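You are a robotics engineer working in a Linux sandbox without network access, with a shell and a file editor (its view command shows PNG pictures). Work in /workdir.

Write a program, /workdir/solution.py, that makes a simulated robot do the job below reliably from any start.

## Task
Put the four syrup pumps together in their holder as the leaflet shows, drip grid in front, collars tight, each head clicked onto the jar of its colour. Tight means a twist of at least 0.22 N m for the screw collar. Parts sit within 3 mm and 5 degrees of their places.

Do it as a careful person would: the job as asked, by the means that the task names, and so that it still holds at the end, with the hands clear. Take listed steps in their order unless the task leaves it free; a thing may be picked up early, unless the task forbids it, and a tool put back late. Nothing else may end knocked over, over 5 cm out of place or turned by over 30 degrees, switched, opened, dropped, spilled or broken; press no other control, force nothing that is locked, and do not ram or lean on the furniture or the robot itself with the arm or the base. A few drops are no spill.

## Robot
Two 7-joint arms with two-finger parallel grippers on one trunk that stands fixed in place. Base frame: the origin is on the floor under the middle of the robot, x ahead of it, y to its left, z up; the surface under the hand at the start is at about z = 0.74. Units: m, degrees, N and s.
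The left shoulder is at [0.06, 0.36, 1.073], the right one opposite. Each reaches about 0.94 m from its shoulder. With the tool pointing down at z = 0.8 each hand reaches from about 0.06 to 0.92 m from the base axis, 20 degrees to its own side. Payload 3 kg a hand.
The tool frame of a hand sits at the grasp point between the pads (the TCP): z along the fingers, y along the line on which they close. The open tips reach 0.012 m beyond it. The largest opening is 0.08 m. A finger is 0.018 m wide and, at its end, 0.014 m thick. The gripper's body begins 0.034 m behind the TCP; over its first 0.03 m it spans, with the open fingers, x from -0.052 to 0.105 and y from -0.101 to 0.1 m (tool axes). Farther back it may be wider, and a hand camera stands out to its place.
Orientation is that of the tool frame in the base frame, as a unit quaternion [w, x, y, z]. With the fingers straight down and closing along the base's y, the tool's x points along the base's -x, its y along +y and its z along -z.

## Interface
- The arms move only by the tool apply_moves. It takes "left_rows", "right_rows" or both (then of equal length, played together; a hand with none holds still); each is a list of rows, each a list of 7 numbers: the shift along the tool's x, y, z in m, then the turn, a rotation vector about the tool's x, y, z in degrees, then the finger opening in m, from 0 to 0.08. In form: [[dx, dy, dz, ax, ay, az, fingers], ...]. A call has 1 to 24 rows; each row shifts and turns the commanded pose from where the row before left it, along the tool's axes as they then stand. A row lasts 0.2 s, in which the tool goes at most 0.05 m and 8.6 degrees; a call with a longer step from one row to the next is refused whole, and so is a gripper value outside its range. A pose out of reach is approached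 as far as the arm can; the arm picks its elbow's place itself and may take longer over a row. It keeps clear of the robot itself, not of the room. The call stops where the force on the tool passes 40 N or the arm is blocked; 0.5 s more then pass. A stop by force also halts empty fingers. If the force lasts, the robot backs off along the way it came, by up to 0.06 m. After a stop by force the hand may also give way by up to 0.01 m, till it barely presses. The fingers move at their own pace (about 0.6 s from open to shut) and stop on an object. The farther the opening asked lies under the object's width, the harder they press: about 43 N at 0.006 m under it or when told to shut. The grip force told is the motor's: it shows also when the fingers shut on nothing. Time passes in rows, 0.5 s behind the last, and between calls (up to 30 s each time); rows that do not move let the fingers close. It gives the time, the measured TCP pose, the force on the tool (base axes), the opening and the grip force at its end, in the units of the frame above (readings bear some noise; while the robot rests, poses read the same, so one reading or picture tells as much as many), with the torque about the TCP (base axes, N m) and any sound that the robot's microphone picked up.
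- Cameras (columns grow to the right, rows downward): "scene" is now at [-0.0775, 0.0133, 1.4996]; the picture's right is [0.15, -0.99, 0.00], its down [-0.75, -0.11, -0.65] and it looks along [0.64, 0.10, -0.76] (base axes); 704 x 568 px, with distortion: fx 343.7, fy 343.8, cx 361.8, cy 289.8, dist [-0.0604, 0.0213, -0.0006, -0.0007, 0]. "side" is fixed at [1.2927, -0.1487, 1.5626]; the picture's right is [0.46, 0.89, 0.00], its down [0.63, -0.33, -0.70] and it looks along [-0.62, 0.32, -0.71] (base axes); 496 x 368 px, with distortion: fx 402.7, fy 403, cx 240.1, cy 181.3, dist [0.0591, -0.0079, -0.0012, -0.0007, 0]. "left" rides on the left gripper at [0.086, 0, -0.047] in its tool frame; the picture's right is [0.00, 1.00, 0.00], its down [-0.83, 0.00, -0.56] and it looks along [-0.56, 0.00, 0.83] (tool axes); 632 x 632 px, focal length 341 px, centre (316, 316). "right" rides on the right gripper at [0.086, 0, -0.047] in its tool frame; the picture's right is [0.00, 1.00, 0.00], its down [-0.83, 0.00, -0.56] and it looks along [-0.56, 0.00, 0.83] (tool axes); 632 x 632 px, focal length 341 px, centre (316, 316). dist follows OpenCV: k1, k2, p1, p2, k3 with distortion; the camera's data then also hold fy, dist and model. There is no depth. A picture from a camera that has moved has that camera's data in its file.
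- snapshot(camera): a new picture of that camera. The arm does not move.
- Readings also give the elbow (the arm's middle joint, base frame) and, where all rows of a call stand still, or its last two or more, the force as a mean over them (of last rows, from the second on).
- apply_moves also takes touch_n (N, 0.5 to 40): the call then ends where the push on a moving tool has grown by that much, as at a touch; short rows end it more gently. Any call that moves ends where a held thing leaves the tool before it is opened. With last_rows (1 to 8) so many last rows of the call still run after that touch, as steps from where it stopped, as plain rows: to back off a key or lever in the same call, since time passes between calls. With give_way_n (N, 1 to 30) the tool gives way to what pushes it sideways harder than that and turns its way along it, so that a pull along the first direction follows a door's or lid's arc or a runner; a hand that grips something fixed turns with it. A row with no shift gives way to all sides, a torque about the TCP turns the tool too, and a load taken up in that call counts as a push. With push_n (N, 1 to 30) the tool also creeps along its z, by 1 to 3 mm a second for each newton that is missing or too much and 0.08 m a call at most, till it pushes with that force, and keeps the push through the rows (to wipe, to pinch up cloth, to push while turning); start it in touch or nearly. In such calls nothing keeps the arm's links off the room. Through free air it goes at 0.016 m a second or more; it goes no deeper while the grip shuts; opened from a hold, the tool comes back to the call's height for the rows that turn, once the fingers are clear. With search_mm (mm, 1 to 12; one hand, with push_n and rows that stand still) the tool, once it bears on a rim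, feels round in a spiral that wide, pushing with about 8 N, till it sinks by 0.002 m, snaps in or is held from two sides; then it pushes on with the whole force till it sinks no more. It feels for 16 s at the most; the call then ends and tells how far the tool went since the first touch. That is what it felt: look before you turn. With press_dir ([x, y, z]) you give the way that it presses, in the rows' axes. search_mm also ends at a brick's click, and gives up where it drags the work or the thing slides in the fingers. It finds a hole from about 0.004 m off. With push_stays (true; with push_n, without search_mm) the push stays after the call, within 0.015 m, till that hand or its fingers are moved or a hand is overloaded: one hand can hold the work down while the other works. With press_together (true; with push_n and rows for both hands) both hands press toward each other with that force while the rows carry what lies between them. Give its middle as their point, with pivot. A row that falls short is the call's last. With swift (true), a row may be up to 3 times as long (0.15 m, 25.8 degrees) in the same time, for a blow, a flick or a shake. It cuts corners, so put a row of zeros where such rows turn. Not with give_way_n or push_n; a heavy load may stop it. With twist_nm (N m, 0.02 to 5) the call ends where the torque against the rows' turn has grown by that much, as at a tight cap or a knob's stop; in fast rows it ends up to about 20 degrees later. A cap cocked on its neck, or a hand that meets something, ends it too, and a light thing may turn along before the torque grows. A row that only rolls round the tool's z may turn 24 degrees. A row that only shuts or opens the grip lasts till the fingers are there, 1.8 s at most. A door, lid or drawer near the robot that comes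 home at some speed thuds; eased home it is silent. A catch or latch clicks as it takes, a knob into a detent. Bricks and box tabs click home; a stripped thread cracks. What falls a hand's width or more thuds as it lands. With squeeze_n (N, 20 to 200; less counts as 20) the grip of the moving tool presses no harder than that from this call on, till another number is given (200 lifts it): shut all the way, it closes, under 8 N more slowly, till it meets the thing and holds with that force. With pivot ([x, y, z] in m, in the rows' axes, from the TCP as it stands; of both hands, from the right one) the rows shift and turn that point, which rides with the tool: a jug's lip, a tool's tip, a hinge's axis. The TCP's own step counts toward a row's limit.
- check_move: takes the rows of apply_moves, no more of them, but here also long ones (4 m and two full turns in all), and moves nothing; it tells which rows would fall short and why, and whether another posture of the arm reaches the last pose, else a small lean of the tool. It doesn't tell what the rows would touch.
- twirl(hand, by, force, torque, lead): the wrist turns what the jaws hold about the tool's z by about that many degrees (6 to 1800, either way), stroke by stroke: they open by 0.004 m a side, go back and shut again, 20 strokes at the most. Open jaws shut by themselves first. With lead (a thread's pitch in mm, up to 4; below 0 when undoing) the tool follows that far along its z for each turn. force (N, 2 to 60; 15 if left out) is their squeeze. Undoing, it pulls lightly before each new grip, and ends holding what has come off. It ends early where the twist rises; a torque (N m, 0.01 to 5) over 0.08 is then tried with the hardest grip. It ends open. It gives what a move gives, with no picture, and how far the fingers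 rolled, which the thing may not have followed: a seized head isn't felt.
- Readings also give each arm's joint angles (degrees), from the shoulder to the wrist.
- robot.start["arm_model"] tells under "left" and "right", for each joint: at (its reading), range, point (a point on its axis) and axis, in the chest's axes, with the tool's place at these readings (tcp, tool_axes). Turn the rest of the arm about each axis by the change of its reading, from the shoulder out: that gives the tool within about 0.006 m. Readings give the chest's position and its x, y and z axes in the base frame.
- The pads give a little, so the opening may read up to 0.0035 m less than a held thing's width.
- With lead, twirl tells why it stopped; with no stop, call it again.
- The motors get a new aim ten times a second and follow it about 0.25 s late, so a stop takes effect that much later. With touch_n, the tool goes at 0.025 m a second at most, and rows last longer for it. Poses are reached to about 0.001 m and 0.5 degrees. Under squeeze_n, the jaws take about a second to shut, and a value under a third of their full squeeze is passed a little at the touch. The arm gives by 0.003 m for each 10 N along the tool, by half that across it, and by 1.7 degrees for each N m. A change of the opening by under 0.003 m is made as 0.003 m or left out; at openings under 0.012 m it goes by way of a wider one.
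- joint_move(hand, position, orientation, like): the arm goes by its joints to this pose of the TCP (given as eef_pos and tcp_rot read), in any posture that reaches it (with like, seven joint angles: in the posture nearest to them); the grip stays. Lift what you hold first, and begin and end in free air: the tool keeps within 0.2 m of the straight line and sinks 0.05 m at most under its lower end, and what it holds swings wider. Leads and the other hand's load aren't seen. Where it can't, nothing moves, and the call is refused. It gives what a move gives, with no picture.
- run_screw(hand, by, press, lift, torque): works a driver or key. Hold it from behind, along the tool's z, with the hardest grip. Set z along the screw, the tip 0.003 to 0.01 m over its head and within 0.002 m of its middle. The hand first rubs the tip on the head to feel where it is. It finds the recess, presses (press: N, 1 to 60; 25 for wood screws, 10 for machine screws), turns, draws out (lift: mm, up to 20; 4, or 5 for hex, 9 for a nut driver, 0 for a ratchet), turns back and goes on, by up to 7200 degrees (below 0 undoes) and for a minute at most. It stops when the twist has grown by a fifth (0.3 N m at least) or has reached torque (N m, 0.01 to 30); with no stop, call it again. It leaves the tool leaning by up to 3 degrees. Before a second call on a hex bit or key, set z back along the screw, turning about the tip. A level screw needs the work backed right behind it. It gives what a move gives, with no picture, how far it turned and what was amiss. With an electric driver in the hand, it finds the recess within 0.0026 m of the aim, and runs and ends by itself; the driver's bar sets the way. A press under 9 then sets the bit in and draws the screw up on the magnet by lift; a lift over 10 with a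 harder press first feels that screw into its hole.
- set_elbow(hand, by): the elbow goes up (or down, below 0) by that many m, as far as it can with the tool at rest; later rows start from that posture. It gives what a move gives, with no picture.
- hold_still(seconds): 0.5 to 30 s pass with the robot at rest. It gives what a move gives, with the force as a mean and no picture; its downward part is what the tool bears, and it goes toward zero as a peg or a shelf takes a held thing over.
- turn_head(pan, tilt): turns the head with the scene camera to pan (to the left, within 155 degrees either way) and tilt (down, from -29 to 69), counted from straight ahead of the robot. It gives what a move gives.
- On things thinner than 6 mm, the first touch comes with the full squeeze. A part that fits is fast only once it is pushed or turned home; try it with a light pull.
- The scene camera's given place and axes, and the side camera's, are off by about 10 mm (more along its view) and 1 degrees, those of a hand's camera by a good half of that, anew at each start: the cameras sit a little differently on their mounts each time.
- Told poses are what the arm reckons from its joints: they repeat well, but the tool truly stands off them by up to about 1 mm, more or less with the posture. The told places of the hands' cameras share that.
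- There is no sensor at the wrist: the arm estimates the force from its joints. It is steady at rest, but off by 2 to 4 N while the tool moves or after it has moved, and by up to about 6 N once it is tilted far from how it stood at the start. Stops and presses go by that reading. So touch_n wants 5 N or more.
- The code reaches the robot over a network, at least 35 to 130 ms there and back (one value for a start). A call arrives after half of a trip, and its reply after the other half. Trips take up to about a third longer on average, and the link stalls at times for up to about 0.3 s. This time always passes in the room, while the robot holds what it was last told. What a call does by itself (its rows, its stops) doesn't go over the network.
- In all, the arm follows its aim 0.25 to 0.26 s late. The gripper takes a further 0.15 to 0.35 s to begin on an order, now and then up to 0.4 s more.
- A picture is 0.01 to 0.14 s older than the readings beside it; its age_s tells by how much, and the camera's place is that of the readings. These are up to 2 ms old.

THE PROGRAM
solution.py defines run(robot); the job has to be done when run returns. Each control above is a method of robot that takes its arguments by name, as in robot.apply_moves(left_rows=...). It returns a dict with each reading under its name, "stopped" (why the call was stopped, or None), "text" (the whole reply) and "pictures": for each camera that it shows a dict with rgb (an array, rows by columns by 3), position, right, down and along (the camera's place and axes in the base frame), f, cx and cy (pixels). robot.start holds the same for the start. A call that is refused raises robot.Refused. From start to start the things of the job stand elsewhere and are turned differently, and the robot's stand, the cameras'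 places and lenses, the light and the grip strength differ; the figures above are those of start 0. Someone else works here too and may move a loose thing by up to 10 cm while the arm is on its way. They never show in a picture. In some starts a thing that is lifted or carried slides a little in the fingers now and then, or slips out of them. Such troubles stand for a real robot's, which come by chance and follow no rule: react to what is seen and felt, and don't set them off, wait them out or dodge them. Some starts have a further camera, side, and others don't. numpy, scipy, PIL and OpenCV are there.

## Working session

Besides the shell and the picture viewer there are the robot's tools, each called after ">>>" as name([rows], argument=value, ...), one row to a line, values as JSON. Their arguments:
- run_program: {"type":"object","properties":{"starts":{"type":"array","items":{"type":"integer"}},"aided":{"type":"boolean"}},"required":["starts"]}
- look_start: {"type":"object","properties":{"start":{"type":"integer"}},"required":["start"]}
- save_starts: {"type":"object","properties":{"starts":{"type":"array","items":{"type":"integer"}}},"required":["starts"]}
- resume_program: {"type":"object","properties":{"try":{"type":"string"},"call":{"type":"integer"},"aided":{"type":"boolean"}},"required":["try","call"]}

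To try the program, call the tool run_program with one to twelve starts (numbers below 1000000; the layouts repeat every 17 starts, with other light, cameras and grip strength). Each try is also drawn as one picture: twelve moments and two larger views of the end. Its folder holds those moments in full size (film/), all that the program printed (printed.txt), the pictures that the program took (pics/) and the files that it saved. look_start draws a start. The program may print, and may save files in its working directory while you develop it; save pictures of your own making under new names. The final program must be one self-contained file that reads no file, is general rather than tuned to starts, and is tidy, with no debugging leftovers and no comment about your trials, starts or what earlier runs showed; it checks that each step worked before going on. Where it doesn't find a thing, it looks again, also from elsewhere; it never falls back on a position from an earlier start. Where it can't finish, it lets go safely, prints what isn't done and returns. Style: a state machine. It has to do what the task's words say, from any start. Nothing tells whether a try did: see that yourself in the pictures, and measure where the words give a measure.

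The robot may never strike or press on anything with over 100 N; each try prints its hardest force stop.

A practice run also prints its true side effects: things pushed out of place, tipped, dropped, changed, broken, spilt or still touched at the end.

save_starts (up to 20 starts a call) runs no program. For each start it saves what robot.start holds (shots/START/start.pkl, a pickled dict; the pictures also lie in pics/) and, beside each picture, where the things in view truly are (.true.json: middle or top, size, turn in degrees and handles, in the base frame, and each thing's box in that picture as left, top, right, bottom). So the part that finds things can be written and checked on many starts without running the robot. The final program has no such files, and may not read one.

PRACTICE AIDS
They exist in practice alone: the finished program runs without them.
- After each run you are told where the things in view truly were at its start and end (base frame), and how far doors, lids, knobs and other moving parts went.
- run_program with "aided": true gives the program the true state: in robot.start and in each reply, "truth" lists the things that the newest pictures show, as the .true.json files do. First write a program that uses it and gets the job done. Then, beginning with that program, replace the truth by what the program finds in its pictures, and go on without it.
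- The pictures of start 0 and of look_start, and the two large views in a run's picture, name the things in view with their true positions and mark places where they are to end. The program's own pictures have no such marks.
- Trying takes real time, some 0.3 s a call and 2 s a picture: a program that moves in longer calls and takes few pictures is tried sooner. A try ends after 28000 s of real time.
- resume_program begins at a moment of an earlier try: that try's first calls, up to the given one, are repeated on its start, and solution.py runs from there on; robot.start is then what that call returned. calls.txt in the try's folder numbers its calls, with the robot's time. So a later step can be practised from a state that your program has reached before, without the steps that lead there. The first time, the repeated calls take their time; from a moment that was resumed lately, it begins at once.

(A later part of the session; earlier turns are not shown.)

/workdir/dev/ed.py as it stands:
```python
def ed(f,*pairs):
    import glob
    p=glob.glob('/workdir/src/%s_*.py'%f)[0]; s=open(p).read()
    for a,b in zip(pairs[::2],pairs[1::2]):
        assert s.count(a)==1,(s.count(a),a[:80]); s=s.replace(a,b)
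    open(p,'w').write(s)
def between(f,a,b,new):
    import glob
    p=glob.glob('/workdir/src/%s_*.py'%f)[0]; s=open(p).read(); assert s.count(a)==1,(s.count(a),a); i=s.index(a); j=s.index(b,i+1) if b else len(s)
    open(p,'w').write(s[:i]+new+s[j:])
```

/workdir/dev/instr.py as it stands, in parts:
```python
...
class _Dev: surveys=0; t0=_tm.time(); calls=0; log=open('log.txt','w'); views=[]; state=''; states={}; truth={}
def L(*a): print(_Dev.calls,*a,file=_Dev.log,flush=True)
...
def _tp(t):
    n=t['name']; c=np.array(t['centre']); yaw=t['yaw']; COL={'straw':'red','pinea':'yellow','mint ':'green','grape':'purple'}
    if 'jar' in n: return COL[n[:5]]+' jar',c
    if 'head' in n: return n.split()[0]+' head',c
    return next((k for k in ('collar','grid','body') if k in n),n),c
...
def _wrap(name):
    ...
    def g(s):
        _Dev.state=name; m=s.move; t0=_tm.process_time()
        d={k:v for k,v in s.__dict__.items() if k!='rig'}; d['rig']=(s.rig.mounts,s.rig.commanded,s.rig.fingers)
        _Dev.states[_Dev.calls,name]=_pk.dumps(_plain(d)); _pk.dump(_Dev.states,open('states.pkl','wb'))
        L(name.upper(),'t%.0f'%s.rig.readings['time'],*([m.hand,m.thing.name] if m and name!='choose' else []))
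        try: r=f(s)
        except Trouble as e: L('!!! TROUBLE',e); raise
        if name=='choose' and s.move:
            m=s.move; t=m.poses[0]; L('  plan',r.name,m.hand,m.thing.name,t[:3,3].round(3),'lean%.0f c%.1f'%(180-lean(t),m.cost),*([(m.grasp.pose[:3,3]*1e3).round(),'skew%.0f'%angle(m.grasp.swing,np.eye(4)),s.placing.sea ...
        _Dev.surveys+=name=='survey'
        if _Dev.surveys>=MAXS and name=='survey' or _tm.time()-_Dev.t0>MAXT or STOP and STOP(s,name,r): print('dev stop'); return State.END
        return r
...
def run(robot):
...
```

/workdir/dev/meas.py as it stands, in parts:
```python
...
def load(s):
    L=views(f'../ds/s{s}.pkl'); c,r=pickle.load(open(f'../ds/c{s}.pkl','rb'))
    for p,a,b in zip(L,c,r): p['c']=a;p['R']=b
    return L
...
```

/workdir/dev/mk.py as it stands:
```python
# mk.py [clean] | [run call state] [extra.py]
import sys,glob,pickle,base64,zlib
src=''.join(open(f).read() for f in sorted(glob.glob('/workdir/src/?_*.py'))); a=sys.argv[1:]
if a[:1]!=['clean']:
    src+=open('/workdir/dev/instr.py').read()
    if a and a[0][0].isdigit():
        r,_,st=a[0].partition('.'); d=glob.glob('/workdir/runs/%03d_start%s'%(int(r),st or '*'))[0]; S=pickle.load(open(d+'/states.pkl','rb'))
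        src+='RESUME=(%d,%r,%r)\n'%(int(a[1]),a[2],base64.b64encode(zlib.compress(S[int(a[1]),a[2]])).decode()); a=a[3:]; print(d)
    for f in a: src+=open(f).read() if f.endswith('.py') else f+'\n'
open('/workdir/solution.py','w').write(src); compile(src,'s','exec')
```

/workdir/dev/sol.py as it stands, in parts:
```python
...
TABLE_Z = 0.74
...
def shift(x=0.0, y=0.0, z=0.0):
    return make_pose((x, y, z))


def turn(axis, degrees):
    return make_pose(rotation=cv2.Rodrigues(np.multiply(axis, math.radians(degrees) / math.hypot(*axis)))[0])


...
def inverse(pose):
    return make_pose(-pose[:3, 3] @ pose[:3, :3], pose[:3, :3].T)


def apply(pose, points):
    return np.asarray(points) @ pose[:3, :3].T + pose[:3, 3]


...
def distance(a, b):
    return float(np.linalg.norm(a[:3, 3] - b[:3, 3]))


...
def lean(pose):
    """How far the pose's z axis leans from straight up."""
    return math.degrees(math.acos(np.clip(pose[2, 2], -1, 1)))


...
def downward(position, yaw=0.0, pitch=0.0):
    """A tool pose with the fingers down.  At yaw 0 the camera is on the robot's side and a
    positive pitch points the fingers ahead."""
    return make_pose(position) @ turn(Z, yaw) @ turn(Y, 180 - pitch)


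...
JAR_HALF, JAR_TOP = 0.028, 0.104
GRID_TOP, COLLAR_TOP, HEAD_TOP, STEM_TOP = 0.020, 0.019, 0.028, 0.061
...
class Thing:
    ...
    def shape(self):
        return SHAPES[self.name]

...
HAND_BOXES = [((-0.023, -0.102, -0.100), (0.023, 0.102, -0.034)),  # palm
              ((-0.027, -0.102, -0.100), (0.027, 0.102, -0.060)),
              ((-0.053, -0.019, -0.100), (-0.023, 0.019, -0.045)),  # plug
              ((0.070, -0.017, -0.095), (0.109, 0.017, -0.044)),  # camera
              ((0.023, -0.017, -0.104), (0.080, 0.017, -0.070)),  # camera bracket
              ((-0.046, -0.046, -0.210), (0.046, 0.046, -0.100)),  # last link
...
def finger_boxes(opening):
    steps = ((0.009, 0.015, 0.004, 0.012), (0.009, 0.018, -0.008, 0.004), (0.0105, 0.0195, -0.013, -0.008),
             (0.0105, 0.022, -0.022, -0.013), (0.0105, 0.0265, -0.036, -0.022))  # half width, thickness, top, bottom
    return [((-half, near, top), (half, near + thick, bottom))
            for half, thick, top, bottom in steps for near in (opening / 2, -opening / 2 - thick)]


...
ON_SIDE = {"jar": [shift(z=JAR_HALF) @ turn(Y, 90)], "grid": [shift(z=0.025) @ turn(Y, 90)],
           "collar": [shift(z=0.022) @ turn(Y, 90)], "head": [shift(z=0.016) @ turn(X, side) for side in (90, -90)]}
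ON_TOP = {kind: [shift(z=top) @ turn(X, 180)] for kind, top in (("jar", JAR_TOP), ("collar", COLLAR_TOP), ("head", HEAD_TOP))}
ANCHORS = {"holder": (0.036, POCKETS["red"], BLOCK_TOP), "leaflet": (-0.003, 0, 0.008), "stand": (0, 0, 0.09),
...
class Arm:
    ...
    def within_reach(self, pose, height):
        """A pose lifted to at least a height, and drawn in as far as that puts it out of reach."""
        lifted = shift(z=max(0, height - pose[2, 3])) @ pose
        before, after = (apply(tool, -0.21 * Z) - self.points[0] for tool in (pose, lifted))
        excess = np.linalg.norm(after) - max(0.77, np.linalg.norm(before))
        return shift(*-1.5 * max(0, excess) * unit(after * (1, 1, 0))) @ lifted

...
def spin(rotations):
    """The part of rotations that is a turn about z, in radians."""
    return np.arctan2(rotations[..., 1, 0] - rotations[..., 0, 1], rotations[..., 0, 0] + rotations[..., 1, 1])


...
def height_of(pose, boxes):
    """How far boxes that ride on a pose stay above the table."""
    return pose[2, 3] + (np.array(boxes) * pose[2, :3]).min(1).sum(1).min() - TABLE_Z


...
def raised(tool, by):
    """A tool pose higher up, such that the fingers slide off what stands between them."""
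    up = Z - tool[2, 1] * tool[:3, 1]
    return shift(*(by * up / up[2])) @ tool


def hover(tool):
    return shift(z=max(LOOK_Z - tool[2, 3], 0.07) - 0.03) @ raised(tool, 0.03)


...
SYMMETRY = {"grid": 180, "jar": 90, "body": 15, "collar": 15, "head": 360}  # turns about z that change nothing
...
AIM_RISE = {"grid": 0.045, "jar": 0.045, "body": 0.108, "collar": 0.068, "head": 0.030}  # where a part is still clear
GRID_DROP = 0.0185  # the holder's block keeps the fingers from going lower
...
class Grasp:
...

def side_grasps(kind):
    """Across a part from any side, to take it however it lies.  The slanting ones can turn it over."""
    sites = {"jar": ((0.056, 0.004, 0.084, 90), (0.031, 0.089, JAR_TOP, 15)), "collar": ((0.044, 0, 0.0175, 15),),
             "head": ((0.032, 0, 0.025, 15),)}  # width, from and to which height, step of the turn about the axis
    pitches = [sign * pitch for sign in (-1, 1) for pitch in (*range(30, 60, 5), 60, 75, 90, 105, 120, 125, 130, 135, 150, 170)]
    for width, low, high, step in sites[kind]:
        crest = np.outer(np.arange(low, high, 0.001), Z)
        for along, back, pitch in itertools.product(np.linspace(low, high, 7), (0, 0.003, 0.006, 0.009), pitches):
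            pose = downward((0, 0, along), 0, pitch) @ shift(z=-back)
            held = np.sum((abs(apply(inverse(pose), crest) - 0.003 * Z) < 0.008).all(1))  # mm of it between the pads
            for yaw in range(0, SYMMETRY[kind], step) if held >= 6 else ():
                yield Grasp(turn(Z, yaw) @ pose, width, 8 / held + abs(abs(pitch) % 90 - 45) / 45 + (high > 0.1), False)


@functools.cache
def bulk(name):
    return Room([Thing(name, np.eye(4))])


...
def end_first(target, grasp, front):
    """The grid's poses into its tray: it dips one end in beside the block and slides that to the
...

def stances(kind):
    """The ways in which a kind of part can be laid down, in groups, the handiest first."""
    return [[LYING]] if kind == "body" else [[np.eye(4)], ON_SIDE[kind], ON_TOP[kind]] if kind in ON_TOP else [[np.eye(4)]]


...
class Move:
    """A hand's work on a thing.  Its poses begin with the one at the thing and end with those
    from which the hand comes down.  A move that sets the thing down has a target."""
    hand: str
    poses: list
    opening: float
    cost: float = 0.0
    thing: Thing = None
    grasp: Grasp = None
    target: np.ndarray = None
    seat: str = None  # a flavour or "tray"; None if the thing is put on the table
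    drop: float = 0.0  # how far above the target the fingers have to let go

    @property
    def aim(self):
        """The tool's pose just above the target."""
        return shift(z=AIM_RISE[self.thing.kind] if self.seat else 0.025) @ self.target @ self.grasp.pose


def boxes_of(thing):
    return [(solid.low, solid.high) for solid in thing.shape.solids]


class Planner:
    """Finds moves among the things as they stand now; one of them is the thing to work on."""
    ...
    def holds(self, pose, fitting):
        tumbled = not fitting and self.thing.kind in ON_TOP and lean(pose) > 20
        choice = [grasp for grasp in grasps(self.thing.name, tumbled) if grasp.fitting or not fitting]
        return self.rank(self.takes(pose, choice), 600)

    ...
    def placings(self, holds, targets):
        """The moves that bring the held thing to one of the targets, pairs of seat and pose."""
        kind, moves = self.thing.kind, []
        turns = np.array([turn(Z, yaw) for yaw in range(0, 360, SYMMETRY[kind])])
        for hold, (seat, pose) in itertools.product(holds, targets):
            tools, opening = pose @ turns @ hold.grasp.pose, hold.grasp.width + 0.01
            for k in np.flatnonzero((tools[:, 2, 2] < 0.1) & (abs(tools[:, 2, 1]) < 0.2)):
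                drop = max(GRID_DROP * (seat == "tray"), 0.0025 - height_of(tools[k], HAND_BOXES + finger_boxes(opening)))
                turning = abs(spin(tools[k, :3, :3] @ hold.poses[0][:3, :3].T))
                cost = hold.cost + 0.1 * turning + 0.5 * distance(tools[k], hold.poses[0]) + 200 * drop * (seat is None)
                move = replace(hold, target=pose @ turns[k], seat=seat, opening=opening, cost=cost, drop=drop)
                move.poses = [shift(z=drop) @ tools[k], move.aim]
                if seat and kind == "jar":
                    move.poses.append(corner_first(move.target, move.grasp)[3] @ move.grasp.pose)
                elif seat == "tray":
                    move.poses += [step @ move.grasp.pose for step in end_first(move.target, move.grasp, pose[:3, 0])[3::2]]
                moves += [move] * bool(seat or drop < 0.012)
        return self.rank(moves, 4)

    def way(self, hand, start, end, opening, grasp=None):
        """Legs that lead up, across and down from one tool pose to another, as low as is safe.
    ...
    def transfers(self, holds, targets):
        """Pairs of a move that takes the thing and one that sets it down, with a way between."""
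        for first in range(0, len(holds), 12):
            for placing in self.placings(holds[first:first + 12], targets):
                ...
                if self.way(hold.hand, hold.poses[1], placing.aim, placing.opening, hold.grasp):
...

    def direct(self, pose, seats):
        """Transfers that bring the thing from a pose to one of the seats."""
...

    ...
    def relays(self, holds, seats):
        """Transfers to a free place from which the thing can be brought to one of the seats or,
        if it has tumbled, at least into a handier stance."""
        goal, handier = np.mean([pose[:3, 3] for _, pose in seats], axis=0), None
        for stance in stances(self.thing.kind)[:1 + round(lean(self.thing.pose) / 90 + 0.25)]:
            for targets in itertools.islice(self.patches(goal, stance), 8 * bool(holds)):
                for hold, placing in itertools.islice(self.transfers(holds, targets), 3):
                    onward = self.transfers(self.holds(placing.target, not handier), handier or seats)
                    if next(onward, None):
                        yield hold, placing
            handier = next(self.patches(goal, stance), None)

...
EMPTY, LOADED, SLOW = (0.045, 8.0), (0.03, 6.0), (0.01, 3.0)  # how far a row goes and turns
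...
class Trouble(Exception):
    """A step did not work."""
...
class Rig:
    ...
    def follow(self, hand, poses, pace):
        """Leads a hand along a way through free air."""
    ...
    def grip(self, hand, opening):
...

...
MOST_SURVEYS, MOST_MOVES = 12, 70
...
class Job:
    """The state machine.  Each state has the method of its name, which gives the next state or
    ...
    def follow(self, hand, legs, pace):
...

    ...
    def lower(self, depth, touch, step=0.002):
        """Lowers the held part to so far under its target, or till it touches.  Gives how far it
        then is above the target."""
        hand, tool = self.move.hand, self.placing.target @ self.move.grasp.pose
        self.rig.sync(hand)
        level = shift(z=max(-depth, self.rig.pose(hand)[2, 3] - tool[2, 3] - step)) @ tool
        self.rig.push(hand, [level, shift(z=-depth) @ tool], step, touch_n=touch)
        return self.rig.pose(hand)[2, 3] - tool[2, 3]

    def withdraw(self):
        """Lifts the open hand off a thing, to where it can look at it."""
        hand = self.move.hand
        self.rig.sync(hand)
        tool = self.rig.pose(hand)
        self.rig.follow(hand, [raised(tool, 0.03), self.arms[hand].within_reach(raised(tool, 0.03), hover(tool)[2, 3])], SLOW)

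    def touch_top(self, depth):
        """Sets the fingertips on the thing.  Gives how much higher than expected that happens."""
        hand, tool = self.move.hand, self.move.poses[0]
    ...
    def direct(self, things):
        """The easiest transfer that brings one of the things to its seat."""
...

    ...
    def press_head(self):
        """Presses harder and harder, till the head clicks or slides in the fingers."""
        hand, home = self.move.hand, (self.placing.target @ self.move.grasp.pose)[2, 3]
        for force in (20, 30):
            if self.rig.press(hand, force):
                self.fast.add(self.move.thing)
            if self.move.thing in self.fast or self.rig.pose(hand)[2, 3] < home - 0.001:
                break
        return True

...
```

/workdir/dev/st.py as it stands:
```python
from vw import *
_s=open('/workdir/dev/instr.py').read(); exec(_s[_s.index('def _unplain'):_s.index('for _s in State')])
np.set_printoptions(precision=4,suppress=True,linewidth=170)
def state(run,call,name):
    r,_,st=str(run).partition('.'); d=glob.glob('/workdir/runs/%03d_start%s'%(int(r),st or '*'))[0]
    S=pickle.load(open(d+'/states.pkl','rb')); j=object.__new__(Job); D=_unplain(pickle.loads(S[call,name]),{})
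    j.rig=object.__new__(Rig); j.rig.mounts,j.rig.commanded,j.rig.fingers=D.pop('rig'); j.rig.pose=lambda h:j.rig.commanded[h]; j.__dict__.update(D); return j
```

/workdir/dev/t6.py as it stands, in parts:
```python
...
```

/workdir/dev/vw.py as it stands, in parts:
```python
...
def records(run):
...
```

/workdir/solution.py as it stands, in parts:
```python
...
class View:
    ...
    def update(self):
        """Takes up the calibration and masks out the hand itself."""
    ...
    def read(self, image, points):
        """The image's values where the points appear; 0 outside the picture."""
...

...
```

```bash
cd /workdir/dev; cat > e3.py <<'E'
from ed import *
between('e','def side_grasps(kind):','@functools.cache\ndef bulk','''def side_grasps(kind):
    """Across a part from any side, to take it however it lies.  The slanting ones can turn it over."""
    sites = {"jar": ((0.056, 0.004, 0.084, 90), (0.031, 0.089, JAR_TOP, 15)), "collar": ((0.044, 0, 0.0175, 15),),
             "head": ((0.032, 0, 0.025, 15),)}  # width, from and to which height, step of the turn about the axis
    pitches = [sign * pitch for sign in (-1, 1) for pitch in (30, 40, 45, 50, 60, 70, 80, 90, 105, 120, 130, 135, 150, 170)]
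    for width, low, high, step in sites[kind]:
        crest = np.outer(np.arange(low, high, 0.001), Z)
        for along, back, pitch in itertools.product(np.linspace(low, high, 7), (0, 0.004, 0.008), pitches):
            pose = downward((0, 0, along), 0, pitch) @ shift(z=-back)
            held = np.sum((abs(apply(inverse(pose), crest) - 0.003 * Z) < 0.008).all(1))  # mm of it between the pads
            for yaw in range(0, SYMMETRY[kind], step) if held >= 6 else ():
                yield Grasp(turn(Z, yaw) @ pose, width, 8 / held + abs(abs(pitch) % 90 - 45) / 45 + (high > 0.1), False)
    for top, back in {"collar": [(COLLAR_TOP, 0.015)], "head": [(HEAD_TOP, 0.007)]}.get(kind, ()):
        for yaw, side in itertools.product(range(0, SYMMETRY[kind], 15), (-90, 90)):
            yield Grasp(turn(Z, yaw) @ shift(back, 0, top / 2) @ turn(Y, -90) @ turn(Z, side), top, 2, False)


''')
ed('e','''def stances(kind):''','''def slant_for(kind, grasp):
    """How a part leans as a low hand stands it up; let go, it tips onto its foot."""
    by = np.clip(140 - lean(grasp.pose), 0, {"collar": 35, "head": 28}.get(kind, 0))
    return shift(z=grasp.width / 2 * math.sin(math.radians(by))) @ turn(grasp.pose[:3, 1], -by * np.sign(grasp.pose[2, 0]))


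def stances(kind):''',
'''    drop: float = 0.0  # how far above the target the fingers have to let go

    @property
    def aim(self):
        """The tool's pose just above the target."""
        return shift(z=AIM_RISE[self.thing.kind] if self.seat else 0.025) @ self.target @ self.grasp.pose
''','''    drop: float = 0.0  # how far above the target the fingers have to let go
    slant: np.ndarray = field(default_factory=make_pose)  # how the thing leans from the target till then

    @property
    def home(self):
        """The tool's pose with the thing at its target."""
        return self.target @ self.slant @ self.grasp.pose

    @property
    def aim(self):
        """The tool's pose just above that."""
        return shift(z=AIM_RISE[self.thing.kind] if self.seat else 0.025) @ self.home
''',
'''            tools, opening = pose @ turns @ hold.grasp.pose, hold.grasp.width + 0.01
            for k in np.flatnonzero((tools[:, 2, 2] < 0.1) & (abs(tools[:, 2, 1]) < 0.2)):
''','''            slant = np.eye(4) if seat or lean(pose) > 1 else slant_for(kind, hold.grasp)
            tools, opening = pose @ turns @ slant @ hold.grasp.pose, hold.grasp.width + 0.01
            for k in np.flatnonzero((tools[:, 2, 2] < 0.1) & (abs(tools[:, 2, 1]) < 0.2)):
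''',
'''opening=opening, cost=cost, drop=drop)''','''opening=opening, cost=cost, drop=drop, slant=slant)''',
'''                    onward = self.transfers(self.holds(placing.target, not handier), handier or seats)
                    if next(onward, None):
''','''                    if (next(self.direct(placing.target, seats), None)
                            or handier and next(self.transfers(self.holds(placing.target, False), handier), None)):
''')
ed('g','''        hand, tool = self.move.hand, self.placing.target @ self.move.grasp.pose
''','''        hand, tool = self.move.hand, self.placing.home
''','''(self.placing.target @ self.move.grasp.pose)[2, 3]''','''self.placing.home[2, 3]''',
'''        tool = self.rig.pose(hand)
        self.rig.follow(hand, [raised(tool, 0.03), self.arms[hand].within_reach(raised(tool, 0.03), hover(tool)[2, 3])], SLOW)
''','''        tool = self.rig.pose(hand)
        under_spout = self.move.thing.kind == "head" and self.move.grasp and not self.move.grasp.fitting
        clear = tool @ shift(z=-0.035) if under_spout else raised(tool, 0.03)
        self.rig.follow(hand, [clear, self.arms[hand].within_reach(clear, hover(tool)[2, 3])], SLOW)
''')
E
python e3.py; (timeout 400 python p6.py 28.12 354 collar 7 1 > /tmp/c.txt) & timeout 500 python p6.py 28.12 480 head 10 1 > /tmp/h.txt; wait; cat /tmp/c.txt /tmp/h.txt | cut -c1-200
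```

```text
[ 0.46 -0.3 ] | L90 gap7 | r lean15->55 c4.1 drop0 L0(4s) | l lean0->0 c0.7 drop0 green(2s)
[ 0.63 -0.06] | L90 gap4 | FAIL(6s)
[ 0.57 -0.1 ] | L180 gap44 | l lean30->60 c5.2 drop2 L90(7s) | r lean50->40 c3.5 drop0 red(0s)
[ 0.62 -0.17] | L180 gap2 | l lean45->45 c2.6 drop0 L180(10s) | l lean50->40 c6.1 drop11 L90(4s) | r lean50->40 c3.6 drop0 green(0s)
[ 0.61 -0.14] | L180 gap7 | l lean30->60 c5.6 drop2 L90(7s) | r lean50->40 c3.5 drop0 red(0s)
[ 0.6  -0.17] | L180 gap17 | l lean30->60 c4.8 drop0 L90(7s) | r lean50->40 c3.5 drop0 red(0s)
[ 0.62 -0.1 ] | L180 gap2 | l lean30->60 c5.3 drop0 L90(8s) | r lean50->40 c3.5 drop0 red(0s)
[0.36 0.27] | L90 gap171 | r lean20->42 c2.1 drop0 L0(5s) | l lean0->0 c0.9 drop0 red(0s)
[0.63 0.35] | L90 gap3 | l lean20->42 c2.5 drop0 L0(1s) | l lean0->0 c0.2 drop0 red(0s)
[0.49 0.27] | L180 gap51 | l lean30->30 c1.3 drop0 L180(11s) | r lean30->60 c6.1 drop10 L90(6s) | r lean20->42 c1.9 drop0 L0(1s) | l lean0->0 c0.9 drop0 red(0s)
[0.49 0.35] | L180 gap33 | l lean30->30 c1.2 drop0 L180(18s) | l lean30->60 c5.8 drop10 L90(6s) | r lean20->42 c2.3 drop0 L0(2s) | l lean10->10 c0.6 drop0 red(0s)
[0.53 0.31] | L180 gap9 | r lean30->30 c1.5 drop0 L180(17s) | r lean30->60 c6.3 drop10 L90(6s) | l lean20->42 c2.0 drop0 L0(1s) | l lean0->0 c1.1 drop0 red(0s)
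[0.51 0.42] | L180 gap22 | l lean45->45 c1.4 drop0 L180(9s) | l lean30->60 c5.8 drop10 L90(5s) | l lean10->52 c4.3 drop1 L0(1s) | l lean0->0 c0.2 drop0 red(0s)
[0.52 0.3 ] | L180 gap22 | r lean30->60 c6.3 drop10 L90(11s) | l lean10->52 c4.8 drop1 L0(1s) | l lean10->10 c1.2 drop0 red(0s)
[0.45 0.25] | L180 gap48 | l lean30->30 c1.3 drop0 L180(22s) | l lean30->60 c5.9 drop10 L90(6s) | l lean10->52 c4.3 drop1 L0(1s) | l lean0->0 c0.2 drop0 red(0s)
[0.52 0.33] | L90 gap31 | l lean10->52 c4.7 drop1 L0(1s) | l lean10->10 c1.0 drop0 red(0s)
[0.5  0.33] | L180 gap23 | l lean30->60 c5.8 drop10 L90(7s) | l lean10->52 c4.8 drop1 L0(1s) | l lean10->10 c1.2 drop0 red(0s)
```

```bash
cd /workdir/dev; cat > e4.py <<'E'
from ed import *
between('e','def slant_for(kind, grasp):','def stances(kind):','''def slant_for(thing, target, grasp):
    """How a part leans as a low hand lays it down; let go, it tips the rest of the way."""
    tool, most = target @ grasp.pose, {("collar", 0): 35, ("head", 0): 28, ("head", 90): 15}
    by = np.clip(140 - lean(tool), 0, most.get((thing.kind, round(lean(target))), 0))
    leaning = target @ turn(grasp.pose[:3, 1], -by * np.sign(tool[2, 0]))
    return inverse(target) @ shift(z=TABLE_Z - apply(leaning, thing.shape.corners)[:, 2].min()) @ leaning if by else np.eye(4)


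''')
between('e','''            slant = np.eye(4) if seat or lean(pose) > 1''','''                if seat and kind == "jar":''','''            tools, opening = pose @ turns @ hold.grasp.pose, hold.grasp.width + 0.01
            for target in pose @ turns[(tools[:, 2, 2] < 0.1) & (abs(tools[:, 2, 1]) < 0.2)]:
                slant = np.eye(4) if seat else slant_for(self.thing, target, hold.grasp)
                tool = target @ slant @ hold.grasp.pose
                drop = max(GRID_DROP * (seat == "tray"), 0.0025 - height_of(tool, HAND_BOXES + finger_boxes(opening)))
                turning = abs(spin(tool[:3, :3] @ hold.poses[0][:3, :3].T))
                cost = hold.cost + 0.1 * turning + 0.5 * distance(tool, hold.poses[0]) + 200 * drop * (seat is None)
                move = replace(hold, target=target, seat=seat, opening=opening, cost=cost, drop=drop, slant=slant)
                move.poses = [shift(z=drop) @ tool, move.aim]
''')
ed('d','''           "collar": [shift(z=0.022) @ turn(Y, 90)], "head": [shift(z=0.016) @ turn(X, side) for side in (90, -90)]}''',
'''           "collar": [shift(z=0.022) @ turn(Y, 90)],
           "head": [shift(z=0.016) @ turn(X, side * 90) @ turn(Z, -side * 11) for side in (-1, 1)]}''')
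E
python e4.py; (timeout 400 python p6.py 28.12 480 head 7 2 > /tmp/c.txt) & timeout 500 python p6.py 28.12 480 head 7 1 > /tmp/h.txt; wait; cat /tmp/c.txt /tmp/h.txt | cut -c1-170
```

```text
[0.52 0.34] | L90 gap8 | l lean20->42 c2.3 drop0 L0(6s) | l lean0->0 c0.4 drop0 red(0s)
[0.48 0.35] | L180 gap51 | r lean30->46 c3.1 drop2 L90(8s) | r lean23->42 c2.7 drop0 L0(1s) | l lean0->0 c1.1 drop0 red(0s)
[0.46 0.22] | L90 gap57 | l lean11->52 c4.1 drop1 L0(1s) | l lean10->10 c0.9 drop0 red(0s)
[0.52 0.23] | L180 gap21 | r lean30->46 c3.1 drop0 L90(12s) | l lean20->42 c2.3 drop0 L0(1s) | l lean10->10 c0.9 drop0 red(0s)
[0.47 0.31] | L90 gap33 | l lean20->42 c2.2 drop0 L0(1s) | l lean10->10 c1.2 drop0 red(0s)
[0.5  0.33] | L90 gap42 | l lean11->52 c4.2 drop1 L0(1s) | l lean10->10 c1.0 drop0 red(0s)
[0.53 0.48] | L180 gap7 | l lean45->45 c1.5 drop0 L180(12s) | l lean10->65 c6.8 drop11 L90(4s) | l lean11->52 c3.9 drop1 L0(1s) | l lean0->0 c0.3 drop0 red(0s)
[0.36 0.27] | L90 gap153 | r lean23->42 c3.4 drop0 L0(5s) | l lean10->10 c0.6 drop0 red(0s)
[0.49 0.27] | L180 gap51 | l lean30->30 c1.3 drop0 L180(10s) | r lean30->46 c3.0 drop2 L90(5s) | r lean20->42 c2.3 drop0 L0(1s) | l lean0->0 c1.0 drop0 red(0s)
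[0.49 0.35] | L180 gap33 | l lean30->30 c1.2 drop0 L180(17s) | l lean30->46 c2.9 drop2 L90(5s) | r lean20->42 c2.3 drop0 L0(1s) | l lean10->10 c0.6 drop0 red(0s)
[0.53 0.31] | L180 gap9 | l lean10->65 c8.5 drop11 L90(12s) | r lean20->42 c2.3 drop0 L0(1s) | l lean10->10 c1.0 drop0 red(0s)
[0.51 0.42] | L180 gap22 | l lean45->45 c1.4 drop0 L180(8s) | l lean30->46 c3.0 drop2 L90(4s) | l lean23->42 c3.1 drop0 L0(1s) | l lean0->0 c0.2 drop0 red(0s)
[0.52 0.3 ] | L180 gap22 | r lean30->45 c2.2 drop0 L90(10s) | r lean11->52 c4.1 drop1 L0(1s) | l lean10->10 c1.2 drop0 red(0s)
[0.45 0.25] | L180 gap48 | r lean10->65 c6.7 drop11 L90(5s) | l lean20->42 c2.3 drop0 L0(1s) | l lean10->10 c0.9 drop0 red(0s)
```

```bash
cd /workdir/dev; cat > xd.py <<'E'
MAXS=16; MAXT=6000; MOST_SURVEYS=16
DROPS=dict(jar=1,body=1,collar=2,head=2)
def HOOK(j):
    left=dict(DROPS); done=set(); R=np.random.default_rng(int(abs(j.rig.readings['right_eef_pos'][1])*1e4))
    def follow(hand,legs,pace):
        t=j.move.thing if j.move else None
        if pace is LOADED and _Dev.state=='carry' and j.placing.seat and left.get(t.kind,0)>0 and id(t) not in done:
            left[t.kind]-=1; done.add(id(t)); n=R.integers(1,max(2,int(len(legs[1])*0.85)))
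            Job.follow(j,hand,[legs[0],legs[1][:n+1]],pace)
            if t.kind in('collar','head','jar'):
                p=j.rig.pose(hand); j.rig.follow(hand,[shift(z=0.02)@p@turn(Y,R.uniform(-1,0.3)*35)],LOADED)
            j.rig.grip(hand,j.move.grasp.width+0.016); j.rig.grip(hand,0); L('DROPPED',t.name,j.rig.pose(hand)[:3,3])
            raise Trouble('dropped on purpose')
        Job.follow(j,hand,legs,pace)
    j.follow=follow
    def log_truth(name):
        f=getattr(Job,name)
        def g():
            r=f(j); T=[(n,c,t.get('tilt')) for t in (_Dev.truth or []) for n,c in [_tp(t)]]
            L('  @',[(n,c.round(3).tolist(),tl) for n,c,tl in T if tl and tl>10 and n!='body']); return r
        setattr(j,name,g)
    log_truth('survey')
E
python mk.py xd.py; python t6.py 0 | tail -3; python - <<'E'
from st import *
r=records('28.10')[-1]; print(r['truth'][0])
j=state('28.8',121,'fit'); P=end_first(j.placing.target,j.move.grasp,j.holder.pose[:3,0])
for p in P:
    loc=inverse(j.holder.pose)@p; print(apply(loc,[(0,0.165,0),(0,-0.165,0)]).round(4).tolist(), round(height_of(p@j.move.grasp.pose,finger_boxes(0.05)),4))
E
```

```text
0 ho 87 le 82 st 97 ja 76  82  56  62 gr 72 he 92  86  90  77 co 98 95 92 90 bo 86 82 78 75 t 17.6
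{'name': 'drip grid', 'centre': [0.584, 0.151, 0.754], 'size': [0.33, 0.05, 0.02], 'yaw': -90.0, 'tilt': 0, 'foot_top_z': [0.744, 0.764]}
[[0.074, 0.1751, 0.0697], [0.074, -0.1523, 0.0288]] 0.063
[[0.074, 0.1751, 0.0577], [0.074, -0.1523, 0.0168]] 0.051
[[0.07, 0.1751, 0.0577], [0.07, -0.1523, 0.0168]] 0.051
[[0.07, 0.1751, 0.0432], [0.07, -0.1523, 0.0023]] 0.0365
[[0.071, 0.1731, 0.0432], [0.071, -0.1543, 0.0023]] 0.0365
[[0.071, 0.1511, 0.0432], [0.071, -0.1763, 0.0023]] 0.0365
```

>>> run_program(starts=[18,25,32,20,22,23], aided=true)

```text
start 18: the program ran to its end; ended at 0 s after 0 calls; force stops 0; side effects: none; picture: runs/031_start18/film.png
truly, at the start (base frame, m): drip grid middle [0.801, 0.041, 0.75], turned -95.0 degrees; strawberry syrup jar middle [0.801, 0.275, 0.792], turned -98.0 degrees; pump body middle [0.802, -0.195, 0.752], turned 99.0 degrees; pineapple syrup jar middle [0.722, 0.273, 0.792], turned -92.0 degrees; pump body middle [0.718, 0.05, 0.777], turned -59.0 degrees; mint syrup jar middle [0.838, 0.419, 0.792], turned -106.0 degrees; pump body middle [0.936, -0.288, 0.752], turned -90.0 degrees; grape syrup jar middle [0.739, 0.367, 0.792], turned -83.0 degrees; pump body middle [0.776, -0.407, 0.752], turned 78.0 degrees; screw collar middle [0.602, -0.239, 0.749], turned -30.0 degrees; red pump head middle [0.62, 0.308, 0.754], turned 78.0 degrees; screw collar middle [0.603, -0.37, 0.749], turned -11.0 degrees; yellow pump head middle [0.739, 0.462, 0.754], turned -67.0 degrees; screw collar middle [0.64, -0.456, 0.749], turned 87.0 degrees; green pump head middle [0.563, 0.218, 0.754], turned -48.0 degrees; screw collar middle [0.681, -0.436, 0.749], turned -10.0 degrees
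truly, at the end (base frame, m): drip grid middle [0.801, 0.041, 0.75], turned -95.0 degrees; strawberry syrup jar middle [0.801, 0.275, 0.792], turned -98.0 degrees; pump body middle [0.802, -0.195, 0.752], turned 99.0 degrees; pineapple syrup jar middle [0.722, 0.273, 0.792], turned -92.0 degrees; pump body middle [0.718, 0.05, 0.777], turned -59.0 degrees; mint syrup jar middle [0.838, 0.419, 0.792], turned -106.0 degrees; pump body middle [0.936, -0.288, 0.752], turned -90.0 degrees; grape syrup jar middle [0.739, 0.367, 0.792], turned -83.0 degrees; pump body middle [0.776, -0.407, 0.752], turned 78.0 degrees; screw collar middle [0.602, -0.239, 0.749], turned -30.0 degrees; red pump head middle [0.62, 0.308, 0.754], turned 78.0 degrees; screw collar middle [0.603, -0.37, 0.749], turned -11.0 degrees; yellow pump head middle [0.739, 0.462, 0.754], turned -67.0 degrees; screw collar middle [0.64, -0.456, 0.749], turned 87.0 degrees; green pump head middle [0.563, 0.218, 0.754], turned -48.0 degrees; screw collar middle [0.681, -0.436, 0.749], turned -10.0 degrees
CRASH e "solution.py", line 2026, in g
    _Dev.states[_Dev.calls,name]=_pk.dumps(_plain(d)); _pk.dump(_Dev.states,open('states.pkl','wb'))
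                                 ~~~~~~~~~^^^^^^^^^^^
AttributeError: Can't get local object 'HOOK.<locals>.follow'

calls 0 t 0 real 0 cpu 1

start 25: the program ran to its end; ended at 0 s after 0 calls; force stops 0; side effects: none; picture: runs/031_start25/film.png
truly, at the start (base frame, m): drip grid middle [0.538, 0.048, 0.75], turned 95.0 degrees; strawberry syrup jar middle [0.479, -0.24, 0.792], turned 103.0 degrees; pump body middle [0.673, 0.581, 0.752], turned 76.0 degrees; pineapple syrup jar middle [0.586, -0.175, 0.792], turned 85.0 degrees; pump body middle [0.919, 0.454, 0.752], turned -7.0 degrees; mint syrup jar middle [0.477, -0.372, 0.792], turned 128.0 degrees; pump body middle [0.493, 0.49, 0.752], turned -12.0 degrees; grape syrup jar middle [0.578, -0.325, 0.792], turned 84.0 degrees; pump body middle [0.72, 0.188, 0.758], turned -171.0 degrees; screw collar middle [0.758, 0.261, 0.749], turned -6.0 degrees; red pump head middle [0.705, -0.262, 0.754], turned 73.0 degrees; screw collar middle [0.848, 0.266, 0.749], turned 87.0 degrees; yellow pump head middle [0.722, -0.39, 0.754], turned 66.0 degrees; screw collar middle [0.73, 0.356, 0.749], turned -117.0 degrees; green pump head middle [0.805, -0.157, 0.754], turned -145.0 degrees; screw collar middle [0.665, 0.474, 0.749], turned 96.0 degrees
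truly, at the end (base frame, m): drip grid middle [0.538, 0.048, 0.75], turned 95.0 degrees; strawberry syrup jar middle [0.479, -0.24, 0.792], turned 103.0 degrees; pump body middle [0.673, 0.581, 0.752], turned 76.0 degrees; pineapple syrup jar middle [0.586, -0.175, 0.792], turned 85.0 degrees; pump body middle [0.919, 0.454, 0.752], turned -7.0 degrees; mint syrup jar middle [0.477, -0.372, 0.792], turned 128.0 degrees; pump body middle [0.493, 0.49, 0.752], turned -12.0 degrees; grape syrup jar middle [0.578, -0.325, 0.792], turned 84.0 degrees; pump body middle [0.72, 0.188, 0.758], turned -171.0 degrees; screw collar middle [0.758, 0.261, 0.749], turned -6.0 degrees; red pump head middle [0.705, -0.262, 0.754], turned 73.0 degrees; screw collar middle [0.848, 0.266, 0.749], turned 87.0 degrees; yellow pump head middle [0.722, -0.39, 0.754], turned 66.0 degrees; screw collar middle [0.73, 0.356, 0.749], turned -117.0 degrees; green pump head middle [0.805, -0.157, 0.754], turned -145.0 degrees; screw collar middle [0.665, 0.474, 0.749], turned 96.0 degrees
CRASH e "solution.py", line 2026, in g
    _Dev.states[_Dev.calls,name]=_pk.dumps(_plain(d)); _pk.dump(_Dev.states,open('states.pkl','wb'))
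                                 ~~~~~~~~~^^^^^^^^^^^
AttributeError: Can't get local object 'HOOK.<locals>.follow'

calls 0 t 0 real 0 cpu 1

start 32: the program ran to its end; ended at 0 s after 0 calls; force stops 0; side effects: none; picture: runs/031_start32/film.png
truly, at the start (base frame, m): drip grid middle [0.802, 0.003, 0.75], turned -91.0 degrees; strawberry syrup jar middle [0.811, 0.271, 0.792], turned -109.0 degrees; pump body middle [0.464, -0.035, 0.752], turned 44.0 degrees; pineapple syrup jar middle [0.724, 0.264, 0.792], turned -101.0 degrees; pump body middle [0.882, -0.318, 0.752], turned -17.0 degrees; mint syrup jar middle [0.893, 0.372, 0.792], turned -66.0 degrees; pump body middle [0.609, -0.364, 0.753], turned 114.0 degrees; grape syrup jar middle [0.725, 0.35, 0.792], turned -92.0 degrees; pump body middle [0.808, -0.52, 0.758], turned 58.0 degrees; screw collar middle [0.566, -0.238, 0.749], turned -155.0 degrees; red pump head middle [0.553, 0.312, 0.754], turned -103.0 degrees; screw collar middle [0.537, -0.316, 0.749], turned -110.0 degrees; yellow pump head middle [0.717, 0.453, 0.754], turned 76.0 degrees; screw collar middle [0.614, -0.477, 0.749], turned 93.0 degrees; green pump head middle [0.519, 0.167, 0.754], turned -101.0 degrees; screw collar middle [0.751, -0.467, 0.749], turned -87.0 degrees
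truly, at the end (base frame, m): drip grid middle [0.802, 0.003, 0.75], turned -91.0 degrees; strawberry syrup jar middle [0.811, 0.271, 0.792], turned -109.0 degrees; pump body middle [0.464, -0.035, 0.752], turned 44.0 degrees; pineapple syrup jar middle [0.724, 0.264, 0.792], turned -101.0 degrees; pump body middle [0.882, -0.318, 0.752], turned -17.0 degrees; mint syrup jar middle [0.893, 0.372, 0.792], turned -66.0 degrees; pump body middle [0.609, -0.364, 0.753], turned 114.0 degrees; grape syrup jar middle [0.725, 0.35, 0.792], turned -92.0 degrees; pump body middle [0.808, -0.52, 0.758], turned 58.0 degrees; screw collar middle [0.566, -0.238, 0.749], turned -155.0 degrees; red pump head middle [0.553, 0.312, 0.754], turned -103.0 degrees; screw collar middle [0.537, -0.316, 0.749], turned -110.0 degrees; yellow pump head middle [0.717, 0.453, 0.754], turned 76.0 degrees; screw collar middle [0.614, -0.477, 0.749], turned 93.0 degrees; green pump head middle [0.519, 0.167, 0.754], turned -101.0 degrees; screw collar middle [0.751, -0.467, 0.749], turned -87.0 degrees
CRASH e "solution.py", line 2026, in g
    _Dev.states[_Dev.calls,name]=_pk.dumps(_plain(d)); _pk.dump(_Dev.states,open('states.pkl','wb'))
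                                 ~~~~~~~~~^^^^^^^^^^^
AttributeError: Can't get local object 'HOOK.<locals>.follow'

calls 0 t 0 real 0 cpu 1

start 20: the program ran to its end; ended at 0 s after 0 calls; force stops 0; side effects: none; picture: runs/031_start20/film.png
truly, at the start (base frame, m): drip grid middle [0.752, 0.075, 0.75], turned -92.0 degrees; strawberry syrup jar middle [0.823, 0.34, 0.792], turned 54.0 degrees; pump body middle [0.67, -0.096, 0.777], turned 31.0 degrees; pineapple syrup jar middle [0.719, 0.305, 0.792], turned -111.0 degrees; pump body middle [0.508, -0.482, 0.752], turned 70.0 degrees; mint syrup jar middle [0.784, 0.471, 0.792], turned -104.0 degrees; pump body middle [0.917, -0.235, 0.752], turned -114.0 degrees; grape syrup jar middle [0.702, 0.434, 0.792], turned -92.0 degrees; pump body middle [0.587, 0.058, 0.756], turned 8.0 degrees; screw collar middle [0.506, -0.184, 0.749], turned -61.0 degrees; red pump head middle [0.541, 0.362, 0.754], turned -94.0 degrees; screw collar middle [0.529, -0.257, 0.749], turned 171.0 degrees; yellow pump head middle [0.665, 0.542, 0.754], turned 137.0 degrees; screw collar middle [0.578, -0.391, 0.749], turned 130.0 degrees; green pump head middle [0.451, 0.242, 0.754], turned -68.0 degrees; screw collar middle [0.766, -0.374, 0.749], turned -82.0 degrees
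truly, at the end (base frame, m): drip grid middle [0.752, 0.075, 0.75], turned -92.0 degrees; strawberry syrup jar middle [0.823, 0.34, 0.792], turned 54.0 degrees; pump body middle [0.67, -0.096, 0.777], turned 31.0 degrees; pineapple syrup jar middle [0.719, 0.305, 0.792], turned -111.0 degrees; pump body middle [0.508, -0.482, 0.752], turned 70.0 degrees; mint syrup jar middle [0.784, 0.471, 0.792], turned -104.0 degrees; pump body middle [0.917, -0.235, 0.752], turned -114.0 degrees; grape syrup jar middle [0.702, 0.434, 0.792], turned -92.0 degrees; pump body middle [0.587, 0.058, 0.756], turned 8.0 degrees; screw collar middle [0.506, -0.184, 0.749], turned -61.0 degrees; red pump head middle [0.541, 0.362, 0.754], turned -94.0 degrees; screw collar middle [0.529, -0.257, 0.749], turned 171.0 degrees; yellow pump head middle [0.665, 0.542, 0.754], turned 137.0 degrees; screw collar middle [0.578, -0.391, 0.749], turned 130.0 degrees; green pump head middle [0.451, 0.242, 0.754], turned -68.0 degrees; screw collar middle [0.766, -0.374, 0.749], turned -82.0 degrees
CRASH e "solution.py", line 2026, in g
    _Dev.states[_Dev.calls,name]=_pk.dumps(_plain(d)); _pk.dump(_Dev.states,open('states.pkl','wb'))
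                                 ~~~~~~~~~^^^^^^^^^^^
AttributeError: Can't get local object 'HOOK.<locals>.follow'

calls 0 t 0 real 0 cpu 1

start 22: the program ran to its end; ended at 0 s after 0 calls; force stops 0; side effects: none; picture: runs/031_start22/film.png
truly, at the start (base frame, m): drip grid middle [0.753, 0.16, 0.75], turned -98.0 degrees; strawberry syrup jar middle [0.772, 0.441, 0.792], turned -67.0 degrees; pump body middle [0.713, -0.056, 0.752], turned -97.0 degrees; pineapple syrup jar middle [0.661, 0.412, 0.792], turned 3.0 degrees; pump body middle [0.867, -0.168, 0.752], turned -80.0 degrees; mint syrup jar middle [0.797, 0.545, 0.792], turned -97.0 degrees; pump body middle [0.598, 0.011, 0.758], turned -4.0 degrees; grape syrup jar middle [0.664, 0.497, 0.792], turned 94.0 degrees; pump body middle [0.757, -0.295, 0.752], turned 134.0 degrees; screw collar middle [0.582, -0.078, 0.749], turned -173.0 degrees; red pump head middle [0.477, 0.395, 0.754], turned -93.0 degrees; screw collar middle [0.454, -0.121, 0.749], turned -98.0 degrees; yellow pump head middle [0.532, 0.59, 0.754], turned 66.0 degrees; screw collar middle [0.517, -0.228, 0.749], turned -117.0 degrees; green pump head middle [0.495, 0.331, 0.754], turned -102.0 degrees; screw collar middle [0.65, -0.308, 0.749], turned -92.0 degrees
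truly, at the end (base frame, m): drip grid middle [0.753, 0.16, 0.75], turned -98.0 degrees; strawberry syrup jar middle [0.772, 0.441, 0.792], turned -67.0 degrees; pump body middle [0.713, -0.056, 0.752], turned -97.0 degrees; pineapple syrup jar middle [0.661, 0.412, 0.792], turned 3.0 degrees; pump body middle [0.867, -0.168, 0.752], turned -80.0 degrees; mint syrup jar middle [0.797, 0.545, 0.792], turned -97.0 degrees; pump body middle [0.598, 0.011, 0.758], turned -4.0 degrees; grape syrup jar middle [0.664, 0.497, 0.792], turned 94.0 degrees; pump body middle [0.757, -0.295, 0.752], turned 134.0 degrees; screw collar middle [0.582, -0.078, 0.749], turned -173.0 degrees; red pump head middle [0.477, 0.395, 0.754], turned -93.0 degrees; screw collar middle [0.454, -0.121, 0.749], turned -98.0 degrees; yellow pump head middle [0.532, 0.59, 0.754], turned 66.0 degrees; screw collar middle [0.517, -0.228, 0.749], turned -117.0 degrees; green pump head middle [0.495, 0.331, 0.754], turned -102.0 degrees; screw collar middle [0.65, -0.308, 0.749], turned -92.0 degrees
CRASH e "solution.py", line 2026, in g
    _Dev.states[_Dev.calls,name]=_pk.dumps(_plain(d)); _pk.dump(_Dev.states,open('states.pkl','wb'))
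                                 ~~~~~~~~~^^^^^^^^^^^
AttributeError: Can't get local object 'HOOK.<locals>.follow'

calls 0 t 0 real 0 cpu 1

start 23: the program ran to its end; ended at 0 s after 0 calls; force stops 0; side effects: none; picture: runs/031_start23/film.png
truly, at the start (base frame, m): drip grid middle [0.772, 0.135, 0.75], turned -97.0 degrees; strawberry syrup jar middle [0.765, 0.403, 0.792], turned 167.0 degrees; pump body middle [0.627, -0.102, 0.753], turned -91.0 degrees; pineapple syrup jar middle [0.679, 0.377, 0.792], turned -89.0 degrees; pump body middle [0.579, 0.074, 0.756], turned 159.0 degrees; mint syrup jar middle [0.767, 0.5, 0.792], turned -75.0 degrees; pump body middle [0.787, -0.354, 0.752], turned -115.0 degrees; grape syrup jar middle [0.677, 0.496, 0.792], turned -70.0 degrees; pump body middle [0.552, -0.044, 0.763], turned -39.0 degrees; screw collar middle [0.553, -0.132, 0.749], turned -127.0 degrees; red pump head middle [0.453, 0.301, 0.754], turned -67.0 degrees; screw collar middle [0.473, -0.17, 0.749], turned -117.0 degrees; yellow pump head middle [0.579, 0.565, 0.754], turned -88.0 degrees; screw collar middle [0.543, -0.345, 0.749], turned -102.0 degrees; green pump head middle [0.499, 0.233, 0.754], turned -103.0 degrees; screw collar middle [0.655, -0.376, 0.749], turned -94.0 degrees
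truly, at the end (base frame, m): drip grid middle [0.772, 0.135, 0.75], turned -97.0 degrees; strawberry syrup jar middle [0.765, 0.403, 0.792], turned 167.0 degrees; pump body middle [0.627, -0.102, 0.753], turned -91.0 degrees; pineapple syrup jar middle [0.679, 0.377, 0.792], turned -89.0 degrees; pump body middle [0.579, 0.074, 0.756], turned 159.0 degrees; mint syrup jar middle [0.767, 0.5, 0.792], turned -75.0 degrees; pump body middle [0.787, -0.354, 0.752], turned -115.0 degrees; grape syrup jar middle [0.677, 0.496, 0.792], turned -70.0 degrees; pump body middle [0.552, -0.044, 0.763], turned -39.0 degrees; screw collar middle [0.553, -0.132, 0.749], turned -127.0 degrees; red pump head middle [0.453, 0.301, 0.754], turned -67.0 degrees; screw collar middle [0.473, -0.17, 0.749], turned -117.0 degrees; yellow pump head middle [0.579, 0.565, 0.754], turned -88.0 degrees; screw collar middle [0.543, -0.345, 0.749], turned -102.0 degrees; green pump head middle [0.499, 0.233, 0.754], turned -103.0 degrees; screw collar middle [0.655, -0.376, 0.749], turned -94.0 degrees
CRASH e "solution.py", line 2026, in g
    _Dev.states[_Dev.calls,name]=_pk.dumps(_plain(d)); _pk.dump(_Dev.states,open('states.pkl','wb'))
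                                 ~~~~~~~~~^^^^^^^^^^^
AttributeError: Can't get local object 'HOOK.<locals>.follow'

calls 0 t 0 real 0 cpu 1
```

```bash
cd /workdir/dev; sed -i "s/d={k:v for k,v in s.__dict__.items() if k!='rig'}/d={k:v for k,v in s.__dict__.items() if k!='rig' and not callable(v)}/" instr.py
cat > smoke.py <<'E'
# runs solution.py against a perfect fake robot that replays the survey pictures of ds/s0; close views fail, so it only checks for crashes early on
import sys,os,pickle,numpy as np,tempfile
sys.path.insert(0,'/workdir/dev'); from data import views as raw
from scipy.spatial.transform import Rotation as Ro
class Done(BaseException): pass
class Fake:
    class Refused(Exception): pass
    def __init__(s):
        s.start=pickle.load(open('/workdir/shots/0/start.pkl','rb')); s.r={k:v for k,v in s.start.items() if k!='pictures'}; s.r.update(stopped=None,text=''); s.n=0
        s.P={h:[p for p in raw('/workdir/ds/s0.pkl') if p['hand']==h] for h in('left','right')}; s.k={'left':0,'right':0}
    def tick(s):
        s.n+=1
        if s.n>int(sys.argv[1]) if len(sys.argv)>1 else s.n>45: raise Done()
        return dict(s.r)
    def apply_moves(s,**k):
        for h in('left','right'):
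            for row in k.get(h+'_rows',[]):
                R=Ro.from_quat(np.roll(s.r[h+'_tcp_rot'],-1)); s.r[h+'_eef_pos']=(np.array(s.r[h+'_eef_pos'])+R.apply(row[:3])).tolist()
                s.r[h+'_tcp_rot']=np.roll((R*Ro.from_rotvec(row[3:6],degrees=True)).as_quat(),1).tolist(); s.r[h+'_opening']=row[6]
        return s.tick()
    def snapshot(s,camera):
        p=s.P[camera][s.k[camera]%len(s.P[camera])]; s.k[camera]+=1; r=s.tick(); r['pictures']={camera:p}; return r
    def __getattr__(s,n): return lambda **k: s.tick()
os.chdir(tempfile.mkdtemp()); G={'__name__':'sol'}; import types; m=types.ModuleType('sol'); sys.modules['sol']=m
exec(compile(open('/workdir/solution.py').read(),'solution.py','exec'),m.__dict__)
try: m.run(Fake())
except Done: print('smoke ok')
if os.path.exists('log.txt'): print(*[l[:110] for l in open('log.txt') if 'plan' in l or 'TROUBLE' in l][:3],sep='')
E
python mk.py xd.py; python smoke.py
```

```text
smoke ok
37   plan PICK right body [ 0.838 -0.002  0.778] lean22 c2.1 [ 6. -0. -6.] skew0 None c2.6 cpu2
```

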